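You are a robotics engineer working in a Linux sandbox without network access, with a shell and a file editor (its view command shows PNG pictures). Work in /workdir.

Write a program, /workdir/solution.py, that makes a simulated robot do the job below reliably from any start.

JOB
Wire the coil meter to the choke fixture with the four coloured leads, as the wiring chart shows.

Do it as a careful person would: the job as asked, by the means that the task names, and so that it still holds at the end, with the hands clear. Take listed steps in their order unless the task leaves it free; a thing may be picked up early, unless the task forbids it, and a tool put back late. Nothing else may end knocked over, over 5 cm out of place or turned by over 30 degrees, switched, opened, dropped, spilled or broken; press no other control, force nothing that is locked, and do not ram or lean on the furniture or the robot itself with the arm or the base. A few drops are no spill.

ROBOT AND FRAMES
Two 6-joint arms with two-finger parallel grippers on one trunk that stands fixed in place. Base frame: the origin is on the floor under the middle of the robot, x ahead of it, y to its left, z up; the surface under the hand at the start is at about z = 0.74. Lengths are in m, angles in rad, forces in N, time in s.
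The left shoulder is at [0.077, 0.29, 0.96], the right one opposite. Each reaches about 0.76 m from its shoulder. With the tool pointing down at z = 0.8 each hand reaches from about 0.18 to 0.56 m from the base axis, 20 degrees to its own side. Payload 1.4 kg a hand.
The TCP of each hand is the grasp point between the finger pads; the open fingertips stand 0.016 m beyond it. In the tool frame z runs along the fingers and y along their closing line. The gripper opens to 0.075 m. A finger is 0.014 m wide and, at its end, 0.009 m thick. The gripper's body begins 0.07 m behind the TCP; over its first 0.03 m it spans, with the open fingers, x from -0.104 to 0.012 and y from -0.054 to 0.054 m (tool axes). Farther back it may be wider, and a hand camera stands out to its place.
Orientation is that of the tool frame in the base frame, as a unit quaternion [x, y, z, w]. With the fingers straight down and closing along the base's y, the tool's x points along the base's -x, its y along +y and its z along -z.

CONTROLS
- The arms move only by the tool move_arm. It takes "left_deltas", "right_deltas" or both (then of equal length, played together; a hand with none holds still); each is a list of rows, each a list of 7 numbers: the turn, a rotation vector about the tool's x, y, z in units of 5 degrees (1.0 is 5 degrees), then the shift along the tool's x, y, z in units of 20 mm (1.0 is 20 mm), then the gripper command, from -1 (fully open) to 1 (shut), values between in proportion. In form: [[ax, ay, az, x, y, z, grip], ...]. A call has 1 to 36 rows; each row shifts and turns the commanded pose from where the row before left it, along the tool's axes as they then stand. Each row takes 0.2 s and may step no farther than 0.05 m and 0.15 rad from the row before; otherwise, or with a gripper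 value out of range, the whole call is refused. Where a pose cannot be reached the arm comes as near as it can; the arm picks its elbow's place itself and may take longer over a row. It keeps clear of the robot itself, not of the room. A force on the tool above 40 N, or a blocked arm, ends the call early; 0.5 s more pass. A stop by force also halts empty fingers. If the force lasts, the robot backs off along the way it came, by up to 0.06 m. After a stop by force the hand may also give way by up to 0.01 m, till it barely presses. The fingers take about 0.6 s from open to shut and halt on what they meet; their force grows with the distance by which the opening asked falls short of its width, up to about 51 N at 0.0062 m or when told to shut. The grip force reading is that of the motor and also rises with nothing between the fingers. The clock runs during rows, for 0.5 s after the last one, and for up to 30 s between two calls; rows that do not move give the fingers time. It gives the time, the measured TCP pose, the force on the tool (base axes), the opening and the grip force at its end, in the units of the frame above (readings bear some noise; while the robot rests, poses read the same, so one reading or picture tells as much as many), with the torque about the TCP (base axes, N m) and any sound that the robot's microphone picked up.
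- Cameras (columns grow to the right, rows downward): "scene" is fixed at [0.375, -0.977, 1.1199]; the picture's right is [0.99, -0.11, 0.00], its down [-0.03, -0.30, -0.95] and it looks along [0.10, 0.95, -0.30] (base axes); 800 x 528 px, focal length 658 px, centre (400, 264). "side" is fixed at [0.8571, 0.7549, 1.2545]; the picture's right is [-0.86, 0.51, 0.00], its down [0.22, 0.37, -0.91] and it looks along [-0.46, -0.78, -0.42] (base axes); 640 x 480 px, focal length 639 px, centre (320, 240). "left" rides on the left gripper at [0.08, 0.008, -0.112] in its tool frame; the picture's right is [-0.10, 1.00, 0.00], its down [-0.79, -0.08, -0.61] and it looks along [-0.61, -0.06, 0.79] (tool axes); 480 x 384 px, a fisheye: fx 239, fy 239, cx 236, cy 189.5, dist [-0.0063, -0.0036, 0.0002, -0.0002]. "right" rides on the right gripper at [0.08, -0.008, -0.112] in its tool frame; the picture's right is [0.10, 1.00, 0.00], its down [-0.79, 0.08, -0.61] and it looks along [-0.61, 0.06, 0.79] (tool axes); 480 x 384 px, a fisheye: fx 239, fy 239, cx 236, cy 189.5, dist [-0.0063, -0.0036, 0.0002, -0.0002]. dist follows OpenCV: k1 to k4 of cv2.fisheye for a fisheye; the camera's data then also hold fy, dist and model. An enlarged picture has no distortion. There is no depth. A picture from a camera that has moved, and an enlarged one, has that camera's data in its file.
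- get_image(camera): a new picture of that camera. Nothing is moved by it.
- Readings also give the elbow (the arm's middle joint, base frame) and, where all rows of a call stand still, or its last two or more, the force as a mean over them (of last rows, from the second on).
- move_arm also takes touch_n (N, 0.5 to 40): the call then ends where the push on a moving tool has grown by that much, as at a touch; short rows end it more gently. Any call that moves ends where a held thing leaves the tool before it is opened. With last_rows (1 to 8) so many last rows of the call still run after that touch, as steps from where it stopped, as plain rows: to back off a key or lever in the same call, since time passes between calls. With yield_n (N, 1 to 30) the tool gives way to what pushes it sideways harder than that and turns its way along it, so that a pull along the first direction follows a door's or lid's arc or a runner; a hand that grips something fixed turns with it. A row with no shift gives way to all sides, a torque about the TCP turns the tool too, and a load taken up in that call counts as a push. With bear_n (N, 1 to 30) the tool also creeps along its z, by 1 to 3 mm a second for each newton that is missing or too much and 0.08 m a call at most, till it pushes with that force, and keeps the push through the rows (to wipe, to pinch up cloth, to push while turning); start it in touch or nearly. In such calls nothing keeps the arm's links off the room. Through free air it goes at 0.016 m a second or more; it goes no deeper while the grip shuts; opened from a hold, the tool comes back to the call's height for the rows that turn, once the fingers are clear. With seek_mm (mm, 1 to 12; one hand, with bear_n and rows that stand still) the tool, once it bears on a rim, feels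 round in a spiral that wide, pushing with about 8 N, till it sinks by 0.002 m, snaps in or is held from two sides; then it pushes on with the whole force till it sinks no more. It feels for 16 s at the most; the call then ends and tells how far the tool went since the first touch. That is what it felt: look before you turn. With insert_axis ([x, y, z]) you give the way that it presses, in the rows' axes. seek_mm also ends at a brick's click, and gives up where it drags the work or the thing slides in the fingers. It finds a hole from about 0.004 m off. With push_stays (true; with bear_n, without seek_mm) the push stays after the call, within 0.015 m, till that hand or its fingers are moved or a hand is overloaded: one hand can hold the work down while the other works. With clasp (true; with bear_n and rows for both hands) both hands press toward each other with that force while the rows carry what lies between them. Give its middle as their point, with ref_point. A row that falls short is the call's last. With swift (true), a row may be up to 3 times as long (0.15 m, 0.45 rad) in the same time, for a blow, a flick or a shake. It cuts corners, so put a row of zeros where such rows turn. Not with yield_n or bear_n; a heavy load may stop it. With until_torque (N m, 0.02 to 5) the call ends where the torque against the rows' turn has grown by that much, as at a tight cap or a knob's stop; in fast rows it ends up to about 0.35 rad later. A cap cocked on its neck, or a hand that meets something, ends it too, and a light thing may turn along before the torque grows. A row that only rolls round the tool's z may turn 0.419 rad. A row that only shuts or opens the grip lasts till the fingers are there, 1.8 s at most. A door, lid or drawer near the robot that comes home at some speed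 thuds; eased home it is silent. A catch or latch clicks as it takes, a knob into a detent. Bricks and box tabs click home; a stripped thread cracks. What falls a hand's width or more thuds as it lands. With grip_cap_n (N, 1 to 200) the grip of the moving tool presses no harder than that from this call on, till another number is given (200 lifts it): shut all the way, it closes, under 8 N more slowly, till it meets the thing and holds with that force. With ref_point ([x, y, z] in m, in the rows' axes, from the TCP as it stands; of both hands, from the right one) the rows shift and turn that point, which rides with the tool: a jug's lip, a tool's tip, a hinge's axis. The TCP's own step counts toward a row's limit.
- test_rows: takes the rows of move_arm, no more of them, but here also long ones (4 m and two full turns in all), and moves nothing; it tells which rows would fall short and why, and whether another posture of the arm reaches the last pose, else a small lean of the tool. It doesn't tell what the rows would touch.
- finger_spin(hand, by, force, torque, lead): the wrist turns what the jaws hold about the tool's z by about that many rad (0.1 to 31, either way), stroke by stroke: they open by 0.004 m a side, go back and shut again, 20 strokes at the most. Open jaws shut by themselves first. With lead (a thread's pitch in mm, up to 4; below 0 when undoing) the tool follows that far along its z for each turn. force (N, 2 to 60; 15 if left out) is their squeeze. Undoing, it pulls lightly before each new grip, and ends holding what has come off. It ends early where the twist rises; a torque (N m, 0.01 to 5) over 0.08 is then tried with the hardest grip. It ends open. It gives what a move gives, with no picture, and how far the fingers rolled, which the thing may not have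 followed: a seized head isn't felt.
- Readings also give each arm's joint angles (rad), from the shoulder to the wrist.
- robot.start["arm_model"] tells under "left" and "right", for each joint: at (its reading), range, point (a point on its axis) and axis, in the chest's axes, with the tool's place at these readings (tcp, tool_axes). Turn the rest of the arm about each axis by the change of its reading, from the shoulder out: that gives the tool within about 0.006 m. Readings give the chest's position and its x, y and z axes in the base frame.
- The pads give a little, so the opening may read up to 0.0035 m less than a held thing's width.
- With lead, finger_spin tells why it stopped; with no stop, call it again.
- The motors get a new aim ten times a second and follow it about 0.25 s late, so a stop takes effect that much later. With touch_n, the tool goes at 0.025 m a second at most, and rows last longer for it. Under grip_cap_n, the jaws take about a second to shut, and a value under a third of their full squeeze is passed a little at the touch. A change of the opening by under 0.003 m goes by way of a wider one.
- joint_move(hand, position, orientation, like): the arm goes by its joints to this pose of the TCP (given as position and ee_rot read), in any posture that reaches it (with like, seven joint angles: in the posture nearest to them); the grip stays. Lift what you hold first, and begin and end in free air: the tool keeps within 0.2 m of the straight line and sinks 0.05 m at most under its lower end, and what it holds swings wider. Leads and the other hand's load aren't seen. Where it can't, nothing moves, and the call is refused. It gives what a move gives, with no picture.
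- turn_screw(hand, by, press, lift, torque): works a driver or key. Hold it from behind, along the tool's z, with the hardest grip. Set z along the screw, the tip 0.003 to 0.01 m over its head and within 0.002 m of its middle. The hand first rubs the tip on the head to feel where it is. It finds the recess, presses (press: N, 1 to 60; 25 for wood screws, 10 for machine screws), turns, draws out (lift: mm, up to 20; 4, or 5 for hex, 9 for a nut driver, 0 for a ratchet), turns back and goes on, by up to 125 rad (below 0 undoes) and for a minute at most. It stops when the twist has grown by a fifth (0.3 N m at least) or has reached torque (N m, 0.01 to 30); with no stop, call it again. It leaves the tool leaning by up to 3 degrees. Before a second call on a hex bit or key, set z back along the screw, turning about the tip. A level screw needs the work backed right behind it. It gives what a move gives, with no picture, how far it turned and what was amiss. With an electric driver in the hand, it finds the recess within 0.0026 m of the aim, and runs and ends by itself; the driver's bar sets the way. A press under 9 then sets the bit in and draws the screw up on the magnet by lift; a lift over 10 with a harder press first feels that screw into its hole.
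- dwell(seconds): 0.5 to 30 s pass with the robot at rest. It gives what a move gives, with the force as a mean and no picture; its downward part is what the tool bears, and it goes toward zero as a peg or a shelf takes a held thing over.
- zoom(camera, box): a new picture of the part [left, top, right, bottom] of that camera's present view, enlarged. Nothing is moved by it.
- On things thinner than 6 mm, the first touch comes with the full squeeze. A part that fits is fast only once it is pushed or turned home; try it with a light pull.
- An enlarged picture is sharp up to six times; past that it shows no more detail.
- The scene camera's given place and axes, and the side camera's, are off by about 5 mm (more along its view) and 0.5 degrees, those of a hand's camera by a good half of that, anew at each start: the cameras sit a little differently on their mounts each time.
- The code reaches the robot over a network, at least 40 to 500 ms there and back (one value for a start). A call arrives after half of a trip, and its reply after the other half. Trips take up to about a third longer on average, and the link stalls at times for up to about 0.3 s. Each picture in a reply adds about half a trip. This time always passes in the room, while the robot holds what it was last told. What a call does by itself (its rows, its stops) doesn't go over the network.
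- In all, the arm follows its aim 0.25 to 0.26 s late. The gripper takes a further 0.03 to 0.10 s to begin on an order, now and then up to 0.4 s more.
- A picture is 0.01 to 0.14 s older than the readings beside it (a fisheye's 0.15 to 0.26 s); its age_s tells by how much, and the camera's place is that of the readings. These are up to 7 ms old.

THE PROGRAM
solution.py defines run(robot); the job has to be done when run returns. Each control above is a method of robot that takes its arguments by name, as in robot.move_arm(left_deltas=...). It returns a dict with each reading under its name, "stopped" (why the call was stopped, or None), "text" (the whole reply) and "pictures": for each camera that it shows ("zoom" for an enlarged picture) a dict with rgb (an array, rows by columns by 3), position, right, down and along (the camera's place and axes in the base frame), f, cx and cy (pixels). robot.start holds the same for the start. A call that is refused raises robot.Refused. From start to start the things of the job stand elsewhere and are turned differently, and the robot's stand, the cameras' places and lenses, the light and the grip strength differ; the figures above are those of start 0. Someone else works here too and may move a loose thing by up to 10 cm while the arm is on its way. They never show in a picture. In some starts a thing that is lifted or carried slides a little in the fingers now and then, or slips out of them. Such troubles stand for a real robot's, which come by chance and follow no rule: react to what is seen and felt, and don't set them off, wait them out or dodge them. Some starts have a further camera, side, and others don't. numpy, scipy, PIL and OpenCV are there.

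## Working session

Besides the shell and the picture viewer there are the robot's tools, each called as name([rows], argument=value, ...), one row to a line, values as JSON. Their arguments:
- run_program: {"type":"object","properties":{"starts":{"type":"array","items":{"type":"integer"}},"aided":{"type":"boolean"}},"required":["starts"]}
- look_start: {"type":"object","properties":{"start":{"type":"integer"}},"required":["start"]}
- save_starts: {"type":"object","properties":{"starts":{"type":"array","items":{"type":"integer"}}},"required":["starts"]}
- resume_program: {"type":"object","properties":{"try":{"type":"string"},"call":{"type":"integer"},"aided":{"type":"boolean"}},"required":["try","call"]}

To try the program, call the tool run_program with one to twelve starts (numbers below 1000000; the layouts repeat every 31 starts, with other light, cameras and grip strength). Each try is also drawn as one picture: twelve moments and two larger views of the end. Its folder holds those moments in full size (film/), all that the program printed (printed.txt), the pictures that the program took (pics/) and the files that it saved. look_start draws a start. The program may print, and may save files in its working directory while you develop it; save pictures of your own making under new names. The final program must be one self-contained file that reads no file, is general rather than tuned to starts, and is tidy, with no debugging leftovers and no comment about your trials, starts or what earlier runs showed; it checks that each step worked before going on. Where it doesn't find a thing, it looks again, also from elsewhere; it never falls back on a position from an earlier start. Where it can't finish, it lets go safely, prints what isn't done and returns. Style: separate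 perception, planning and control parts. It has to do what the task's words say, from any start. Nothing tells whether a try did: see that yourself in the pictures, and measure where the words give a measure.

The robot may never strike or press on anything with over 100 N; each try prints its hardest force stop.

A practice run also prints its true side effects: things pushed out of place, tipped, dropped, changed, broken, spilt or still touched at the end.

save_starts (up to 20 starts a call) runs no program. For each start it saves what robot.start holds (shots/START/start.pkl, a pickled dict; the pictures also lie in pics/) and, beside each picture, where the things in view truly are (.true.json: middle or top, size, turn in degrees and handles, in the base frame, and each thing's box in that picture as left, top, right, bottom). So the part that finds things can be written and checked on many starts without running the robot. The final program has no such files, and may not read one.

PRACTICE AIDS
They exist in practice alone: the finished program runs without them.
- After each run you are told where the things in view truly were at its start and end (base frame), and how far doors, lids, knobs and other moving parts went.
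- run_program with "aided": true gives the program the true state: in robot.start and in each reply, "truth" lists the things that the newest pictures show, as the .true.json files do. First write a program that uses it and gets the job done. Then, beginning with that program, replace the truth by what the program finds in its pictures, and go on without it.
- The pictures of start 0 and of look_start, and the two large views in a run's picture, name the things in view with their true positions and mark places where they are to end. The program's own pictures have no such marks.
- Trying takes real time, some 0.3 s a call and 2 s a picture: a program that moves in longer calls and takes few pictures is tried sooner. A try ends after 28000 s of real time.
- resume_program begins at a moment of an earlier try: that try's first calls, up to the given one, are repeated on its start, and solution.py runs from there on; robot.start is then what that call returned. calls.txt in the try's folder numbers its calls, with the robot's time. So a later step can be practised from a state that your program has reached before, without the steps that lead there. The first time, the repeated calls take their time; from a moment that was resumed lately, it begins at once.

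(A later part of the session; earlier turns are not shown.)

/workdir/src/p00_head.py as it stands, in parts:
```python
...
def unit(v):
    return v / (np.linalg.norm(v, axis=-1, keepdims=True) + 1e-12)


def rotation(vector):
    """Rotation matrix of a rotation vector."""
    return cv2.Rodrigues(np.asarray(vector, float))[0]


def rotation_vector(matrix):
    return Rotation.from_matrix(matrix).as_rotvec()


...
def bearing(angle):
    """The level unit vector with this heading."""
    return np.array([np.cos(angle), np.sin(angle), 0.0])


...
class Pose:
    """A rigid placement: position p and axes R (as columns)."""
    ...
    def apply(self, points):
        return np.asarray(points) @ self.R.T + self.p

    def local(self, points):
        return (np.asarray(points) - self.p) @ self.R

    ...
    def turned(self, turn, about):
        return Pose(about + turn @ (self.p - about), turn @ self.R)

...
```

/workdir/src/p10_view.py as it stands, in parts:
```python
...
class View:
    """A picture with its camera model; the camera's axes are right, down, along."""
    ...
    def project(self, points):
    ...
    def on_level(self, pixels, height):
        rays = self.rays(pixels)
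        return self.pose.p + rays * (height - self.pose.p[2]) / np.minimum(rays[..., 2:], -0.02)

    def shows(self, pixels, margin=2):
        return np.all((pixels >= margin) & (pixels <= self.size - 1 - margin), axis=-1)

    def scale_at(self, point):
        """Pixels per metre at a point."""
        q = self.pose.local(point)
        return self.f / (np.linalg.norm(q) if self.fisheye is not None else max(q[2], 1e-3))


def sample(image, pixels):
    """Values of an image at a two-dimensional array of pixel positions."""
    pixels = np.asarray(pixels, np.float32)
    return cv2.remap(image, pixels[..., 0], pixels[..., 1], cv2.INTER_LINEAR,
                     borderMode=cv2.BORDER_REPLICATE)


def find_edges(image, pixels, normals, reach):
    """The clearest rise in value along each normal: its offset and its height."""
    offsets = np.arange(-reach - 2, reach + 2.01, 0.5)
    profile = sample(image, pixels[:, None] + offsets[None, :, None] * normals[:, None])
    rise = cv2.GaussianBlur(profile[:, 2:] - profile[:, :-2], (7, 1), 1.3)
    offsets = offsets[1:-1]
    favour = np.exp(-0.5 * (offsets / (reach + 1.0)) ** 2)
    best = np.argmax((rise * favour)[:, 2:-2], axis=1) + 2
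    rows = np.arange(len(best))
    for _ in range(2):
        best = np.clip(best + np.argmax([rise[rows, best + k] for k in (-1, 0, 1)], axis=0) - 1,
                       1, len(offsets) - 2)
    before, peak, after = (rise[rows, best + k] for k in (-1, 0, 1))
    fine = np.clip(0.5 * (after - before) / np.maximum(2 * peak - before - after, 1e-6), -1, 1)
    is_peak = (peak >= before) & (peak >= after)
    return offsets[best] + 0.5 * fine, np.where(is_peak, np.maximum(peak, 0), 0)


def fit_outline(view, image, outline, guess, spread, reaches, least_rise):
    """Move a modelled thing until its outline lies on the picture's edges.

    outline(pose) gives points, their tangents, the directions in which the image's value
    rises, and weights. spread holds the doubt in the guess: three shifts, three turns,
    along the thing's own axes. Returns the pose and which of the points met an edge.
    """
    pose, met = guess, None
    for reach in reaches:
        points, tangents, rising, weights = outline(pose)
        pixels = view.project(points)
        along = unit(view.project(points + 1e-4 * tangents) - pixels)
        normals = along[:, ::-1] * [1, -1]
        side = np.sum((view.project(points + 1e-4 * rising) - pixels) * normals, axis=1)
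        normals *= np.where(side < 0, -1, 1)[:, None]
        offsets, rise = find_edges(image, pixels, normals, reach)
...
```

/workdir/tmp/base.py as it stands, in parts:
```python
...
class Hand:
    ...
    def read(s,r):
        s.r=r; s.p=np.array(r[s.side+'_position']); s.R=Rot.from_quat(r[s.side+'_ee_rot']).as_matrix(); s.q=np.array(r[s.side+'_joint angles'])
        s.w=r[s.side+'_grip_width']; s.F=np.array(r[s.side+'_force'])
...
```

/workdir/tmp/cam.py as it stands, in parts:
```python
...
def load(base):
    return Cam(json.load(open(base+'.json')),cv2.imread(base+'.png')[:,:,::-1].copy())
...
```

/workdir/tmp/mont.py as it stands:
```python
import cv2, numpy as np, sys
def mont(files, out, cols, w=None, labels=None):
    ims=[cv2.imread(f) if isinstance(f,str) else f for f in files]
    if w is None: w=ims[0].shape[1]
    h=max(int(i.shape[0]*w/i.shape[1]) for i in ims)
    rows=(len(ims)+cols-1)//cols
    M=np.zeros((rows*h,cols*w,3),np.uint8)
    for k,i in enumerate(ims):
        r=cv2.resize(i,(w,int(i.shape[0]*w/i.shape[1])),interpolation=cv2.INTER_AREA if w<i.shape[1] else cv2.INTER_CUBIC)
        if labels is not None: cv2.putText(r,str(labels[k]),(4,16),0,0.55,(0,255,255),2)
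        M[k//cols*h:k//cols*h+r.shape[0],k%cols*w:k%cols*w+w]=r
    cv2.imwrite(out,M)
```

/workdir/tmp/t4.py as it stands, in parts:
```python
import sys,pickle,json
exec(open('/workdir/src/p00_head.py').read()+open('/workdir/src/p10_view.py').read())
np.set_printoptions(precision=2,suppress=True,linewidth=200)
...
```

```bash
cd /workdir; cat > src/p20_panels.py <<'EOF'


# ======================================================================
# Perception: letters and digits
# ======================================================================

GLYPH_ROWS = {
    "ABCDE": ("...##... ######.. ..+###+. #####+.. #######+",
              "..+##+.. #######. .######+ #######. #######+",
              "..####.. ##...+#+ +#+...## ##...##+ ##......",
              "..#++#.. ##...+#+ ##...... ##....## ##......",
              "..#+.#.. ##+++##. ##...... ##....## ##++.++.",
              ".+#..#+. ######+. ##...... ##....## #######.",
              ".##++##. ##...+#+ ##...... ##....## ##+++++.",
              ".######. ##....## ##....++ ##....## ##......",
              "+#+..+#+ ##....## +##...## ##...##+ ##......",
              "##....## #######+ .######. #######. ########",
              "##....## ######+. ..+###.. #####+.. ########"),
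    "12345": ("..+##... .+####+. .+####+. ....##+. .######.",
              "+####... +######+ +######+ ...+##+. +##+++#.",
              "#+.##... ##+..+## +#+..### ...###+. +#+.....",
              "...##... .....+## .....+#+ ..##+#+. +#+.....",
              "...##... .....##+ ...+###. .+#.+#+. +######.",
              "...##... ....###. ...###+. .#+.+#+. ###++###",
              "...##... ..+##+.. .....##+ ##..+#+. .....+##",
              "...##... .+##.... .+....## ######## ......##",
              "...##... +##..... ##+..+## ++++###+ ##+..+##",
              "+++####+ ######## +######+ .....#+. +######+",
              "######## ######## ..####+. .....#+. .+####.."),
}


def glyph_shape(ink):
    blurred = cv2.GaussianBlur(np.asarray(ink, np.float32), (0, 0), 0.6).ravel()
    return unit(blurred - blurred.mean())


GLYPHS = {name: glyph_shape([[".+#".index(c) for c in row.split()[i]] for row in rows])
          for names, rows in GLYPH_ROWS.items() for i, name in enumerate(names)}


def read_glyph(patch, names):
    """Likeness, from -1 to 1, of the dark mark amid a light upright patch to each name."""
    dark, light = np.percentile(patch, [3, 85])
    ink = np.clip((light - patch) / max(light - dark, 1.0), 0, 1).astype(np.float32)
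    count, _, stats, middles = cv2.connectedComponentsWithStats(np.uint8(ink > 0.45))
    if count < 2 or dark > 0.8 * light:
        return np.zeros(len(names))
    off_centre = np.linalg.norm(middles[1:] / patch.shape[::-1] - 0.5, axis=1)
    left, top, width, height, _ = stats[1 + np.argmax(stats[1:, 4] * np.exp(-12 * off_centre ** 2))]
    mark = cv2.resize(ink[top:top + height, left:left + width], (8, 11),
                      interpolation=cv2.INTER_AREA)
    return np.array([glyph_shape(mark) @ GLYPHS[name] for name in names])


# ======================================================================
# Perception: the meter and the fixture
# ======================================================================

BENCH = 0.74
SOCKET_PITCH = 0.036
LABEL_X, LABEL_HALF = -0.025, 0.009
BOX_FRONT, BOX_BACK, BOX_HALF = -0.0375, 0.1075, 0.098

# A box's frame: origin in the middle socket, x to its back, y to its left, z up.
# plate is the depth of its name plate's middle; parts are (low, high) corners of what stands on it.
BoxKind = namedtuple("BoxKind", "name sockets top plate parts")
METER = BoxKind("meter", "ABCDE", BENCH + 0.048, 0.023,
                (((0.0675, -BOX_HALF, 0), (BOX_BACK, BOX_HALF, 0.06)),))
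FIXTURE = BoxKind("fixture", "12345", BENCH + 0.034, 0.016,
                  (((0.04, -0.072, 0), (0.1, 0.072, 0.03)),))
KINDS = (METER, FIXTURE)


def socket_place(index):
    return np.array([0.0, (2 - index) * SOCKET_PITCH, 0.0])


def panel_edges():
    """Edges of the labels and socket rings: points, tangents, and the way to the light side."""
    edges = []
    for index in range(5):
        socket = socket_place(index)
        for out in map(bearing, np.arange(4) * np.pi / 2):
            along = np.cross(UP, out)
            edges += [(socket + [LABEL_X, 0, 0] + LABEL_HALF * out + s * along, along, -out)
                      for s in np.linspace(-0.0065, 0.0065, 6)]
        for radius, side, count in ((0.0085, 1, 24), (0.00525, -1, 12)):
            edges += [(socket + radius * out, np.cross(UP, out), side * out)
                      for out in map(bearing, np.arange(count) * 2 * np.pi / count)]
    return np.array(edges).transpose(1, 0, 2)


def plate_edges(kind):
    """Edges of the name plate on a box's front, in the same form."""
    middle, left = np.array([BOX_FRONT, 0, -kind.plate]), np.array([0.0, 1.0, 0.0])
    edges = [(middle + s * left + side * 0.008 * UP, left, -side * UP)
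             for side in (-1, 1) for s in np.linspace(-0.05, 0.05, 20)]
    edges += [(middle + side * 0.055 * left + s * UP, UP, -side * left)
              for side in (-1, 1) for s in np.linspace(-0.005, 0.005, 6)]
    return np.array(edges).transpose(1, 0, 2)


PANEL_EDGES = panel_edges()
BOX_EDGES = {kind: np.concatenate([PANEL_EDGES, plate_edges(kind)], axis=1) for kind in KINDS}
BoxSighting = namedtuple("BoxSighting", "pose met doubt")


def edge_directions(image):
    """Unit gradients of an image, faded out where it is flat."""
    smooth = cv2.GaussianBlur(image, (0, 0), 0.8)
    slopes = np.dstack([cv2.Sobel(smooth, cv2.CV_32F, 1, 0), cv2.Sobel(smooth, cv2.CV_32F, 0, 1)])
    return slopes / (np.linalg.norm(slopes, axis=2, keepdims=True) + 30)


def match_edges(directions, pixels, normals):
    """How well a pattern of edges fits at each place of its origin."""
    corner = np.minimum(np.floor(pixels.min(axis=0)), 0).astype(int)
    cells = np.round(pixels - corner).astype(int)
    pattern = np.zeros((*(np.maximum(cells.max(axis=0), -corner)[::-1] + 1), 2), np.float32)
    np.add.at(pattern, (cells[:, 1], cells[:, 0]), normals / len(cells))
    return sum(cv2.filter2D(directions[..., k], -1, pattern[..., k], anchor=tuple(map(int, -corner)),
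                            borderType=cv2.BORDER_CONSTANT) for k in (0, 1))


def panel_guesses(view, kind):
    """Likely poses of socket rows anywhere in a view from above."""
    plan = Plan(view, kind.top, 0.0016)
    directions = edge_directions(plan.of(view.green)) * plan.valid[..., None]
    points, _, rising = PANEL_EDGES
    trials = [(rotation(yaw * UP), scale) for yaw in np.radians(np.arange(-52, 53, 4))
              for scale in (0.9, 0.95, 1.0, 1.05, 1.11)]
    best, which = np.zeros(plan.valid.shape), np.zeros(plan.valid.shape, int)
    for k, (turn, scale) in enumerate(trials):
        score = match_edges(directions, (points @ turn.T)[:, :2] * scale / plan.cell,
                            (rising @ turn.T)[:, :2])
        which[score > best] = k
        best = np.maximum(best, score)
    for row, column in peaks(best, 0.03 / plan.cell, 0.2)[:5]:
        turn, scale = trials[which[row, column]]
        yield Pose(view.pose.p + (plan.points[row, column] - view.pose.p) / scale, turn)


def align_box(view, kind, guess, reach):
    """Shift a box's expected pose across the view, by up to reach, to where its edges are."""
    points, tangents, rising = BOX_EDGES[kind]
    pixels, normals = edge_normals(view, guess.apply(points), tangents @ guess.R.T,
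                                   rising @ guess.R.T)
    shown = view.shows(pixels, -40)
    if shown.sum() < 30:
        return guess
    shrink = min(1.0, 1500 / view.scale_at(guess.p))
    directions = edge_directions(cv2.resize(view.green, None, fx=shrink, fy=shrink,
                                            interpolation=cv2.INTER_AREA))
    middle = np.clip(np.round(pixels[shown].mean(axis=0)), 0, view.size - 1)
    rows, columns = np.indices(directions.shape[:2])
    distance = np.hypot(columns / shrink - middle[0], rows / shrink - middle[1])
    favour = 1 - 0.3 * (distance / (reach * view.scale_at(guess.p))) ** 4
    best, result = 0, guess
    for roll in np.radians([0, -1.5, 1.5, -3, 3]):
        turn = rotation(roll * UP)[:2, :2]
        for scale in (1.0, 0.97, 1.03):
            spread = (pixels[shown] - middle) @ turn.T * scale
            score = np.maximum(match_edges(directions, spread * shrink, normals[shown]), 0) * favour
            if score.max() > best:
                best = score.max()
                place = (np.array(np.unravel_index(score.argmax(), score.shape)[::-1]) + 0.5)
                rays = view.rays(spread + place / shrink - 0.5)
                swing = Rotation.align_vectors(rays, view.rays(pixels[shown]))[0].as_matrix()
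                result = guess.turned(swing, view.pose.p)
                result.p = view.pose.p + (result.p - view.pose.p) / scale
    return result


def fit_box(view, kind, guess):
    """Fit a box to the edges of a view; met counts the edge points that were found."""
    points, tangents, rising = BOX_EDGES[kind]

    def outline(pose):
        eye = pose.local(view.pose.p)
        faces = np.where(points[:, 2] < 0, eye[0] < BOX_FRONT - 0.03, eye[2] > 0.004)
        return pose.apply(points), tangents @ pose.R.T, rising @ pose.R.T, faces.astype(float)

    coarse = np.clip(0.003 * view.scale_at(guess.p), 2.5, 6)
    fit = fit_outline(view, view.green, outline, guess, [0.02] * 3 + [0.08] * 3,
                      [coarse, coarse, 0.75 * coarse, 2, 2, 1.5, 1.5], 4)
    return BoxSighting(fit.pose, int(fit.met.sum()), fit.doubt)


def labels_agree(view, kind, pose):
    """How many labels read as they should, less those that read as another one."""
    across, down = np.meshgrid(*[np.linspace(0.008, -0.008, 48)] * 2)
    label = np.stack([down + LABEL_X, across, 0 * down], axis=-1)
    votes = 0
    for index in range(5):
        pixels = view.project(pose.apply(label + socket_place(index)))
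        if view.shows(pixels).all():
            likeness = read_glyph(sample(view.green, pixels), kind.sockets)
            if likeness.max() > 0.6:
                votes += 1 if likeness.argmax() == index else -1
    return votes


def kind_by_colour(view, pose):
    """The meter is teal and much darker than its labels; the fixture is light grey."""
    between = [socket_place(k + 0.5) + [x, 0, 0] for k in range(4) for x in (-0.025, -0.01, 0.005)]
    body = np.median(sample(view.rgb, view.project(pose.apply([between])))[0], axis=0)
    return METER if body[0] < 0.72 * body[1] else FIXTURE


def find_box(view, kind):
    """Search a whole view from above for a box."""
    found = []
    for guess in panel_guesses(view, kind):
        if kind_by_colour(view, guess) is kind:
            for shift in (0, -SOCKET_PITCH, SOCKET_PITCH):
                seen = fit_box(view, kind, guess @ Pose([0, shift, 0]))
                if seen.met > 180 and labels_agree(view, kind, seen.pose) >= 2:
                    found.append(seen)
    return max(found, key=lambda seen: seen.met, default=None)
EOF
python - <<'EOF'
s=open('/workdir/src/p10_view.py').read()
a=s.index('def sample(')
s=s[:a]+'''def sample(image, pixels):
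    """Values of an image at a two-dimensional array of pixel positions."""
    pixels = np.asarray(pixels, np.float32)
    return cv2.remap(image, pixels[..., 0], pixels[..., 1], cv2.INTER_LINEAR,
                     borderMode=cv2.BORDER_REPLICATE)


class Plan:
    """A view redrawn as a map of one level: columns run along x, rows along y."""

    def __init__(self, view, height, cell):
        grid = np.stack(np.meshgrid(*[np.linspace(0, n - 1, 25) for n in view.size]), axis=-1)
        reach = 2.0 * (view.pose.p[2] - height)
        seen = np.clip(view.on_level(grid, height), view.pose.p - reach, view.pose.p + reach)
        xs, ys = (np.arange(seen[..., k].min(), seen[..., k].max() + cell, cell) for k in (0, 1))
        self.cell = cell
        self.points = np.stack([*np.meshgrid(xs, ys), np.full((len(ys), len(xs)), height)], -1)
        self.pixels = view.project(self.points)
        self.valid = view.shows(self.pixels)

    def of(self, image):
        return sample(image, self.pixels)


def peaks(score, apart, least):
    """Cells of the local maxima of a score, best first."""
    size = 2 * int(apart) + 1
    cells = np.argwhere((score >= cv2.dilate(score, np.ones((size, size)))) & (score > least))
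    return sorted(map(tuple, cells), key=lambda cell: -score[cell])


def edge_normals(view, points, tangents, rising):
    """Where modelled edges lie in a view, and their normals there towards the rising side."""
    pixels = view.project(points)
    normals = unit(view.project(points + 1e-4 * tangents) - pixels)[:, ::-1] * [1, -1]
    side = np.sum((view.project(points + 1e-4 * rising) - pixels) * normals, axis=1)
    return pixels, normals * np.where(side < 0, -1, 1)[:, None]


'''+s[s.index('def find_edges('):s.index('def fit_outline(')]+'''Fit = namedtuple("Fit", "pose met doubt")


def fit_outline(view, image, outline, guess, spread, reaches, least_rise, either_way=False):
    """Move a modelled thing until its outline lies on the picture's edges.

    outline(pose) gives points, their tangents, the directions in which the image's value
    rises (unless either_way), and weights. spread is the doubt in the guess: three shifts and
    three turns along the thing's own axes. The result tells which points met an edge, and
    the covariance that is left.
    """
    pose, stiffness = guess, 1 / np.asarray(spread) ** 2
    for reach in reaches:
        points, tangents, rising, weights = outline(pose)
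        pixels, normals = edge_normals(view, points, tangents, rising)
        if either_way:
            ahead, behind = sample(image, [pixels + 2.5 * normals, pixels - 2.5 * normals])
            normals *= np.where(ahead < behind, -1, 1)[:, None]
        offsets, rise = find_edges(image, pixels, normals, reach)
        trust = weights * view.shows(pixels) * np.clip(rise / least_rise - 0.5, 0, 1)

        moves = [np.tile(axis, (len(points), 1)) for axis in pose.R.T]
        moves += [np.cross(axis, points - pose.p) for axis in pose.R.T]
        slopes = np.stack([np.sum((view.project(points + 1e-5 * m) - pixels) * normals, axis=1)
                           for m in moves], axis=1) / 1e-5
        drift = np.r_[(pose.p - guess.p) @ pose.R, rotation_vector(pose.R @ guess.R.T) @ pose.R]
        left = offsets
        for tolerance in reach * np.array([1.0, 0.6, 0.4, 0.3]) + 0.15:
            w = trust / (1 + (left / tolerance) ** 2) ** 2 / max(tolerance, 0.7) ** 2
            doubt = np.linalg.inv((slopes.T * w) @ slopes + np.diag(stiffness))
            step = doubt @ (slopes.T @ (w * offsets) - stiffness * drift)
            left = offsets - slopes @ step
        pose = pose @ Pose(step[:3], rotation(step[3:]))
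    return Fit(pose, (trust > 0.3 * weights) & (weights > 0) & (np.abs(left) < 1.2), doubt)
'''
open('/workdir/src/p10_view.py','w').write(s)
EOF
cat > tmp/lib.py <<'EOF'
import sys,pickle,json,time,glob,os
sys.path.insert(0,'/workdir/tmp')
exec(''.join(open(f).read() for f in sorted(glob.glob('/workdir/src/p[0-8]*.py'))))
np.set_printoptions(precision=3,suppress=True,linewidth=200)
from mont import mont
def start(st): return pickle.load(open(f'/workdir/shots/{st}/start.pkl','rb'))
def things(st):
    T={}
    for f in glob.glob(f'/workdir/shots/{st}/pics/*.true.json'):
        for t in json.load(open(f))['things']: T[(t['name'],tuple(t['centre']))]=t
    return list(T.values())
def true_box(T,kind):
    m=[t for t in T if kind.name in t['name']]
    if not m: return None
    m=m[0]; az=np.radians(m['yaw']+90); c=np.array(m['centre'])-0.035*bearing(az); c[2]=kind.top
    return Pose(c,rotation(az*UP))
def dots(v,px,col=(255,0,255),im=None,k=1):
    if im is None: im=cv2.resize(v.rgb.clip(0,255).astype(np.uint8)[:,:,::-1].copy(),None,fx=k,fy=k,interpolation=cv2.INTER_CUBIC)
    for p in (np.asarray(px).reshape(-1,2)+.5)*k-.5:
        if np.abs(p).max()<1e4: cv2.circle(im,tuple(np.round(p*16).astype(int).tolist()),14,col,-1,cv2.LINE_AA,4)
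    return im
EOF
cat > tmp/t7.py <<'EOF'
from lib import *
for st in range(0,31,2):
    d=start(st); T=things(st); s=f'{st}'
    for side,kind in (('left',METER),('right',FIXTURE)):
        v=View(d['pictures'][side]); t=time.time(); r=find_box(v,kind); tb=true_box(T,kind)
        s+=f' | {kind.name} {time.time()-t:.1f}s '+('None' if r is None else f'{r.met} {labels_agree(v,kind,r.pose)} {((r.pose.p-tb.p)*1000).round()} {np.degrees(rotation_vector(r.pose.R@tb.R.T)).round(1)}')
    print(s)
for st in (10,2,27):
    L=pickle.load(open(f'/workdir/runs/005_start{st}/log.pkl','rb'))
    for k,(tag,side,p,R,q,w,r) in enumerate(L):
        if tag=='fixed': continue
        kind=METER if 'meter' in tag else FIXTURE; v=View(list(r['pictures'].values())[0]); tb=true_box(things(st),kind)
        t=time.time(); f=find_box(v,kind); t1=time.time()-t; t=time.time()
        g=fit_box(v,kind,align_box(v,kind,tb,0.025)); t2=time.time()-t
        print(st,kind.name,list(r['pictures'])[0],f'{t1:.1f}s',None if f is None else (f.met,labels_agree(v,kind,f.pose)),f'{t2:.2f}s',g.met,((g.pose.p-tb.p)*1000).round(1),np.degrees(rotation_vector(g.pose.R@tb.R.T)).round(1),(np.sqrt(np.diag(g.doubt))*[1e3,1e3,1e3,57,57,57]).round(2))
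EOF
cd tmp; python t7.py
```

```text
0 | meter 16.5s None | fixture 19.1s 303 3 [-7.  7.  2.] [ 1.1 -0.1 -1.7]
2 | meter 13.0s None | fixture 12.9s 298 2 [-6. -4.  0.] [-0.4  0.6  1.3]
4 | meter 10.5s 314 2 [ -1. -17.   1.] [-1.3 -3.  -2.1] | fixture 8.3s None
6 | meter 8.3s 335 2 [-13.  -7.   0.] [-0.2  0.1 -1.2] | fixture 8.4s None
8 | meter 5.8s 315 2 [ -5. -23.  11.] [-3.2 -3.1 -0.6] | fixture 5.6s None
10 | meter 5.6s None | fixture 5.4s 321 2 [ -8. -11.  -4.] [-2.8 -1.8  0.7]
12 | meter 5.0s 317 3 [ 5. -1.  3.] [ 1.2 -2.   1.2] | fixture 5.4s 301 2 [ 4. 10. 11.] [-2.4 -6.9  0.7]
14 | meter 5.0s 257 2 [-22.  -8.   0.] [ 0.  -0.2 -1.1] | fixture 6.6s None
16 | meter 6.4s None | fixture 5.7s 300 2 [-20.   4.  -4.] [ 0.2 -4.3  1.9]
18 | meter 5.4s 314 3 [ 2. 23. -9.] [ 3.6 -2.4  1. ] | fixture 5.9s 312 2 [-2. -1.  3.] [-2.1 -3.8 -0.3]
20 | meter 8.9s None | fixture 9.2s None
22 | meter 7.7s 351 5 [-3.  3. -2.] [ 0.7  0.7 -2.5] | fixture 12.5s 296 3 [-9. -6. -3.] [-0.7  0.9 -0.6]
24 | meter 16.0s None | fixture 14.9s None
26 | meter 13.6s 244 2 [9. 6. 1.] [-0.1 -2.8  3.5] | fixture 16.2s None
28 | meter 15.7s 338 4 [-3.  2. -0.] [-0.2 -1.7  2.3] | fixture 18.8s None
30 | meter 16.6s 284 2 [ -9. -22.   7.] [-2.6 -3.  -1. ] | fixture 11.6s 227 2 [-12.  -4.   2.] [-5.7 -4.1  0.1]
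10 meter left 9.5s None 0.39s 351 [-8.8 11.1 -1.1] [1.6 5.3 0.7] [0.18 0.09 0.39 0.4  0.55 0.18]
10 meter zoom 2.2s (352, 5) 0.53s 352 [-8.2 11.4 -1.6] [1.4 5.9 0.7] [0.1  0.06 0.24 0.24 0.34 0.11]
10 meter left 5.8s (346, 4) 0.56s 346 [ -4.2  12.5 -10.4] [1.6 2.9 0.2] [0.29 0.09 0.36 0.34 0.5  0.27]
10 meter zoom 4.4s (350, 5) 0.68s 350 [ -4.1  12.9 -10.4] [1.6 4.3 0.2] [0.19 0.06 0.24 0.23 0.28 0.18]
10 meter left 6.6s (350, 4) 0.57s 350 [-4.8 13.1 -8.8] [1.9 3.  0.1] [0.28 0.09 0.35 0.32 0.46 0.25]
10 meter zoom 5.3s (352, 5) 0.67s 352 [-4.3 13.3 -8.9] [1.9 4.2 0.1] [0.19 0.06 0.23 0.21 0.28 0.17]
10 meter left 3.1s (337, 3) 0.54s 337 [  2.9  15.5 -13.3] [2.2 2.3 0.1] [0.38 0.09 0.29 0.25 0.37 0.31]
10 meter zoom 2.4s (352, 5) 0.70s 352 [  2.8  15.3 -13.6] [2.2 3.2 0. ] [0.23 0.06 0.17 0.16 0.18 0.2 ]
10 meter left 0.8s None 0.45s 274 [ 10.4  12.4 -13.7] [ 2.6  1.9 -0.1] [0.5  0.11 0.2  0.16 0.31 0.34]
10 meter zoom 0.6s None 0.63s 352 [  9.5  12.6 -13.7] [ 2.7  2.4 -0.1] [0.22 0.05 0.09 0.08 0.11 0.18]
10 fixture right 8.6s (309, 5) 0.38s 309 [-5.3 -8.6  1. ] [-1.   4.1  1.1] [0.2  0.09 0.47 0.49 0.75 0.21]
10 fixture zoom 2.3s (331, 5) 0.53s 331 [-5.  -8.3  1.3] [-1.2  4.6  1. ] [0.12 0.06 0.29 0.31 0.42 0.13]
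10 fixture right 5.1s (342, 5) 0.47s 343 [-1.1 -8.5 -2.8] [-2.2  2.2  0.9] [0.32 0.1  0.4  0.32 0.48 0.25]
10 fixture zoom 4.3s (352, 5) 0.70s 352 [-1.2 -8.1 -2.5] [-2.   3.1  1. ] [0.21 0.07 0.26 0.21 0.29 0.17]
10 fixture right 6.4s (343, 5) 0.70s 343 [ -3.2 -10.2  -4.4] [-1.7  2.6  0.6] [0.28 0.08 0.34 0.32 0.49 0.25]
10 fixture zoom 5.6s (352, 5) 0.57s 352 [ -2.8 -10.1  -4.4] [-1.6  3.4  0.6] [0.19 0.06 0.23 0.22 0.29 0.17]
10 fixture right 2.2s (340, 5) 0.40s 340 [ -1.1 -12.7  -6.9] [-2.8  2.   0.4] [0.38 0.09 0.29 0.24 0.36 0.29]
10 fixture zoom 1.9s (352, 5) 0.47s 352 [ -0.4 -11.5  -6.1] [-2.5  2.7  0.4] [0.25 0.06 0.19 0.15 0.19 0.19]
10 fixture right 0.6s None 0.34s 260 [  2.9 -10.1  -8.7] [-2.9  1.9 -0.2] [0.53 0.11 0.2  0.15 0.32 0.33]
10 fixture zoom 0.6s None 0.43s 352 [  2.8 -10.   -8.8] [-2.9  2.4 -0.2] [0.21 0.05 0.08 0.07 0.09 0.16]
2 meter left 5.6s None 0.39s 254 [-1.4  3.9  1.2] [ 1.6 -1.   5.5] [0.11 0.1  0.46 0.47 1.31 0.12]
2 meter zoom 1.6s None 0.45s 256 [-1.   4.2  0.7] [1.4 0.2 5.5] [0.07 0.07 0.28 0.3  0.8  0.08]
2 meter left 4.2s (340, 5) 0.40s 340 [2.8 1.5 1. ] [-0.8 -0.6  5.5] [0.19 0.08 0.3  0.31 0.52 0.2 ]
2 meter zoom 2.8s (352, 5) 0.58s 352 [2.9 1.8 1. ] [-0.8  0.6  5.4] [0.13 0.06 0.2  0.22 0.31 0.14]
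2 meter left 4.7s (350, 5) 0.35s 351 [-0.  -0.1  1.4] [-0.8 -0.3  5.1] [0.2  0.08 0.33 0.31 0.54 0.19]
2 meter zoom 2.2s (352, 5) 0.31s 352 [-0.3  0.3  0.6] [-0.9  0.7  5.4] [0.13 0.06 0.22 0.21 0.33 0.13]
2 meter left 1.2s (351, 3) 0.28s 351 [ 1.6 -4.9  2.3] [-3.7 -0.6  4.4] [0.28 0.08 0.25 0.23 0.34 0.25]
2 meter zoom 1.1s (352, 5) 0.35s 352 [ 1.4 -4.7  2.4] [-3.6 -0.   4.4] [0.18 0.05 0.16 0.15 0.18 0.17]
2 meter left 0.4s None 0.30s 230 [-1.9 25.7 -0.2] [-5.5 -0.6  2.7] [0.48 0.11 0.19 0.17 0.28 0.35]
2 meter zoom 0.4s None 0.29s 352 [-1.2 -9.6  2.8] [-5.5 -0.   2.2] [0.17 0.05 0.07 0.07 0.1  0.16]
2 fixture right 7.8s (300, 5) 0.30s 300 [-4.2 -3.7  5.1] [0.3 1.5 1.2] [0.09 0.09 0.39 0.41 1.21 0.1 ]
2 fixture zoom 1.3s (300, 5) 0.35s 300 [-4.7 -3.6  4.2] [-0.   2.2  1.1] [0.06 0.06 0.24 0.27 0.77 0.06]
2 fixture right 3.6s (336, 5) 0.58s 337 [-3.6 -4.6  0.6] [-0.6  1.   1.6] [0.17 0.07 0.3  0.3  0.52 0.16]
2 fixture zoom 4.1s (352, 5) 0.38s 352 [-2.9 -3.7  1. ] [-0.5  2.   1.4] [0.12 0.05 0.22 0.22 0.33 0.12]
2 fixture right 3.2s (344, 5) 0.27s 345 [-3.1 -3.6 -0.4] [-0.2  1.3  1.1] [0.16 0.07 0.28 0.29 0.49 0.16]
2 fixture zoom 2.2s (352, 5) 0.38s 352 [-2.7 -3.3 -0.3] [-0.3  2.   1.1] [0.12 0.05 0.2  0.21 0.32 0.12]
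2 fixture right 1.4s (352, 5) 0.28s 352 [-1.1 -4.6 -2.1] [-1.1  0.5  1.3] [0.22 0.07 0.22 0.21 0.31 0.21]
2 fixture zoom 1.3s (352, 5) 0.37s 352 [-1.3 -4.7 -2.2] [-0.9  1.4  1.1] [0.15 0.05 0.15 0.14 0.18 0.14]
2 fixture right 0.9s (306, 4) 0.31s 306 [-0.  -5.  -3.3] [-1.2  0.7  0.7] [0.28 0.08 0.15 0.13 0.24 0.23]
2 fixture zoom 0.7s (352, 5) 0.31s 352 [-0.3 -5.  -3.2] [-1.2  1.1  0.7] [0.14 0.04 0.08 0.07 0.1  0.13]
27 meter left 7.2s (333, 4) 0.25s 333 [-1.1 -1.  -0.2] [-0.5  1.   0. ] [0.26 0.1  0.57 0.55 0.67 0.25]
27 meter zoom 1.9s (333, 4) 0.33s 333 [-0.4 -0.7 -0.9] [-0.6  1.9  0. ] [0.15 0.06 0.33 0.32 0.38 0.15]
27 meter left 3.5s (351, 3) 0.28s 351 [ 1.9 -3.5 -0.4] [-0.6 -1.  -0.3] [0.36 0.1  0.45 0.41 0.58 0.32]
27 meter zoom 4.2s (352, 5) 0.54s 352 [ 1.9 -3.2 -0.3] [-0.5  0.7 -0.3] [0.24 0.06 0.28 0.25 0.32 0.21]
27 meter left 4.3s (351, 3) 0.29s 351 [ 1.5 -4.2 -0.8] [-0.5 -0.8 -0.4] [0.38 0.11 0.48 0.39 0.57 0.31]
27 meter zoom 3.0s (352, 5) 0.37s 352 [ 2.  -4.  -0.8] [-0.3  0.7 -0.3] [0.26 0.07 0.31 0.26 0.32 0.21]
27 meter left 2.3s (339, 3) 0.48s 339 [ 2.  -3.9  0.6] [-0.5 -0.3 -0.3] [0.46 0.11 0.36 0.29 0.44 0.36]
27 meter zoom 2.3s (352, 5) 0.38s 352 [ 1.9 -3.6  0.7] [-0.4  0.4 -0.2] [0.29 0.07 0.21 0.17 0.21 0.22]
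27 meter left 0.7s None 0.25s 251 [ 0.7 -4.5  0.8] [-0.5 -0.4 -0.3] [0.61 0.12 0.24 0.17 0.35 0.36]
27 meter zoom 0.5s None 0.40s 352 [ 0.2 -4.4  0.7] [-0.5  0.6 -0.3] [0.23 0.06 0.09 0.08 0.1  0.18]
27 fixture right 6.8s (296, 4) 0.28s 296 [-3.8 -4.1 -2.7] [-0.   1.3 -1.7] [0.26 0.09 0.53 0.55 0.8  0.26]
27 fixture zoom 2.5s (316, 4) 0.38s 316 [-3.1 -3.7 -3.4] [ 0.1  2.8 -1.6] [0.16 0.06 0.33 0.34 0.43 0.17]
27 fixture right 4.6s (339, 4) 0.31s 339 [ 0.5 -1.1 -5. ] [ 0.6  0.8 -1.2] [0.35 0.09 0.4  0.35 0.53 0.3 ]
27 fixture zoom 3.2s (352, 5) 0.39s 352 [ 0.3 -0.7 -4.6] [ 0.8  1.6 -1. ] [0.24 0.06 0.27 0.24 0.31 0.21]
27 fixture right 3.6s (338, 3) 0.30s 337 [ 1.9 -4.1 -4.7] [ 1.   1.2 -1.4] [0.39 0.1  0.43 0.35 0.54 0.3 ]
27 fixture zoom 3.3s (352, 5) 0.49s 352 [ 2.3 -4.  -4.9] [ 0.9  1.6 -1.4] [0.26 0.07 0.28 0.23 0.29 0.2 ]
27 fixture right 2.0s (318, 3) 0.29s 318 [ 3.8 -0.4 -4.4] [ 1.3  0.7 -0.7] [0.46 0.1  0.33 0.26 0.43 0.33]
27 fixture zoom 1.6s (352, 5) 0.39s 352 [ 3.7 -0.1 -4.4] [ 1.3  1.4 -0.7] [0.3  0.07 0.21 0.16 0.2  0.22]
27 fixture right 1.1s None 0.25s 276 [ 4.8  2.8 -3.4] [ 1.4  1.4 -0.3] [0.56 0.11 0.21 0.16 0.31 0.34]
27 fixture zoom 0.6s None 0.48s 352 [ 4.5  2.9 -3.4] [ 1.4  1.5 -0.2] [0.25 0.06 0.1  0.08 0.11 0.18]
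```

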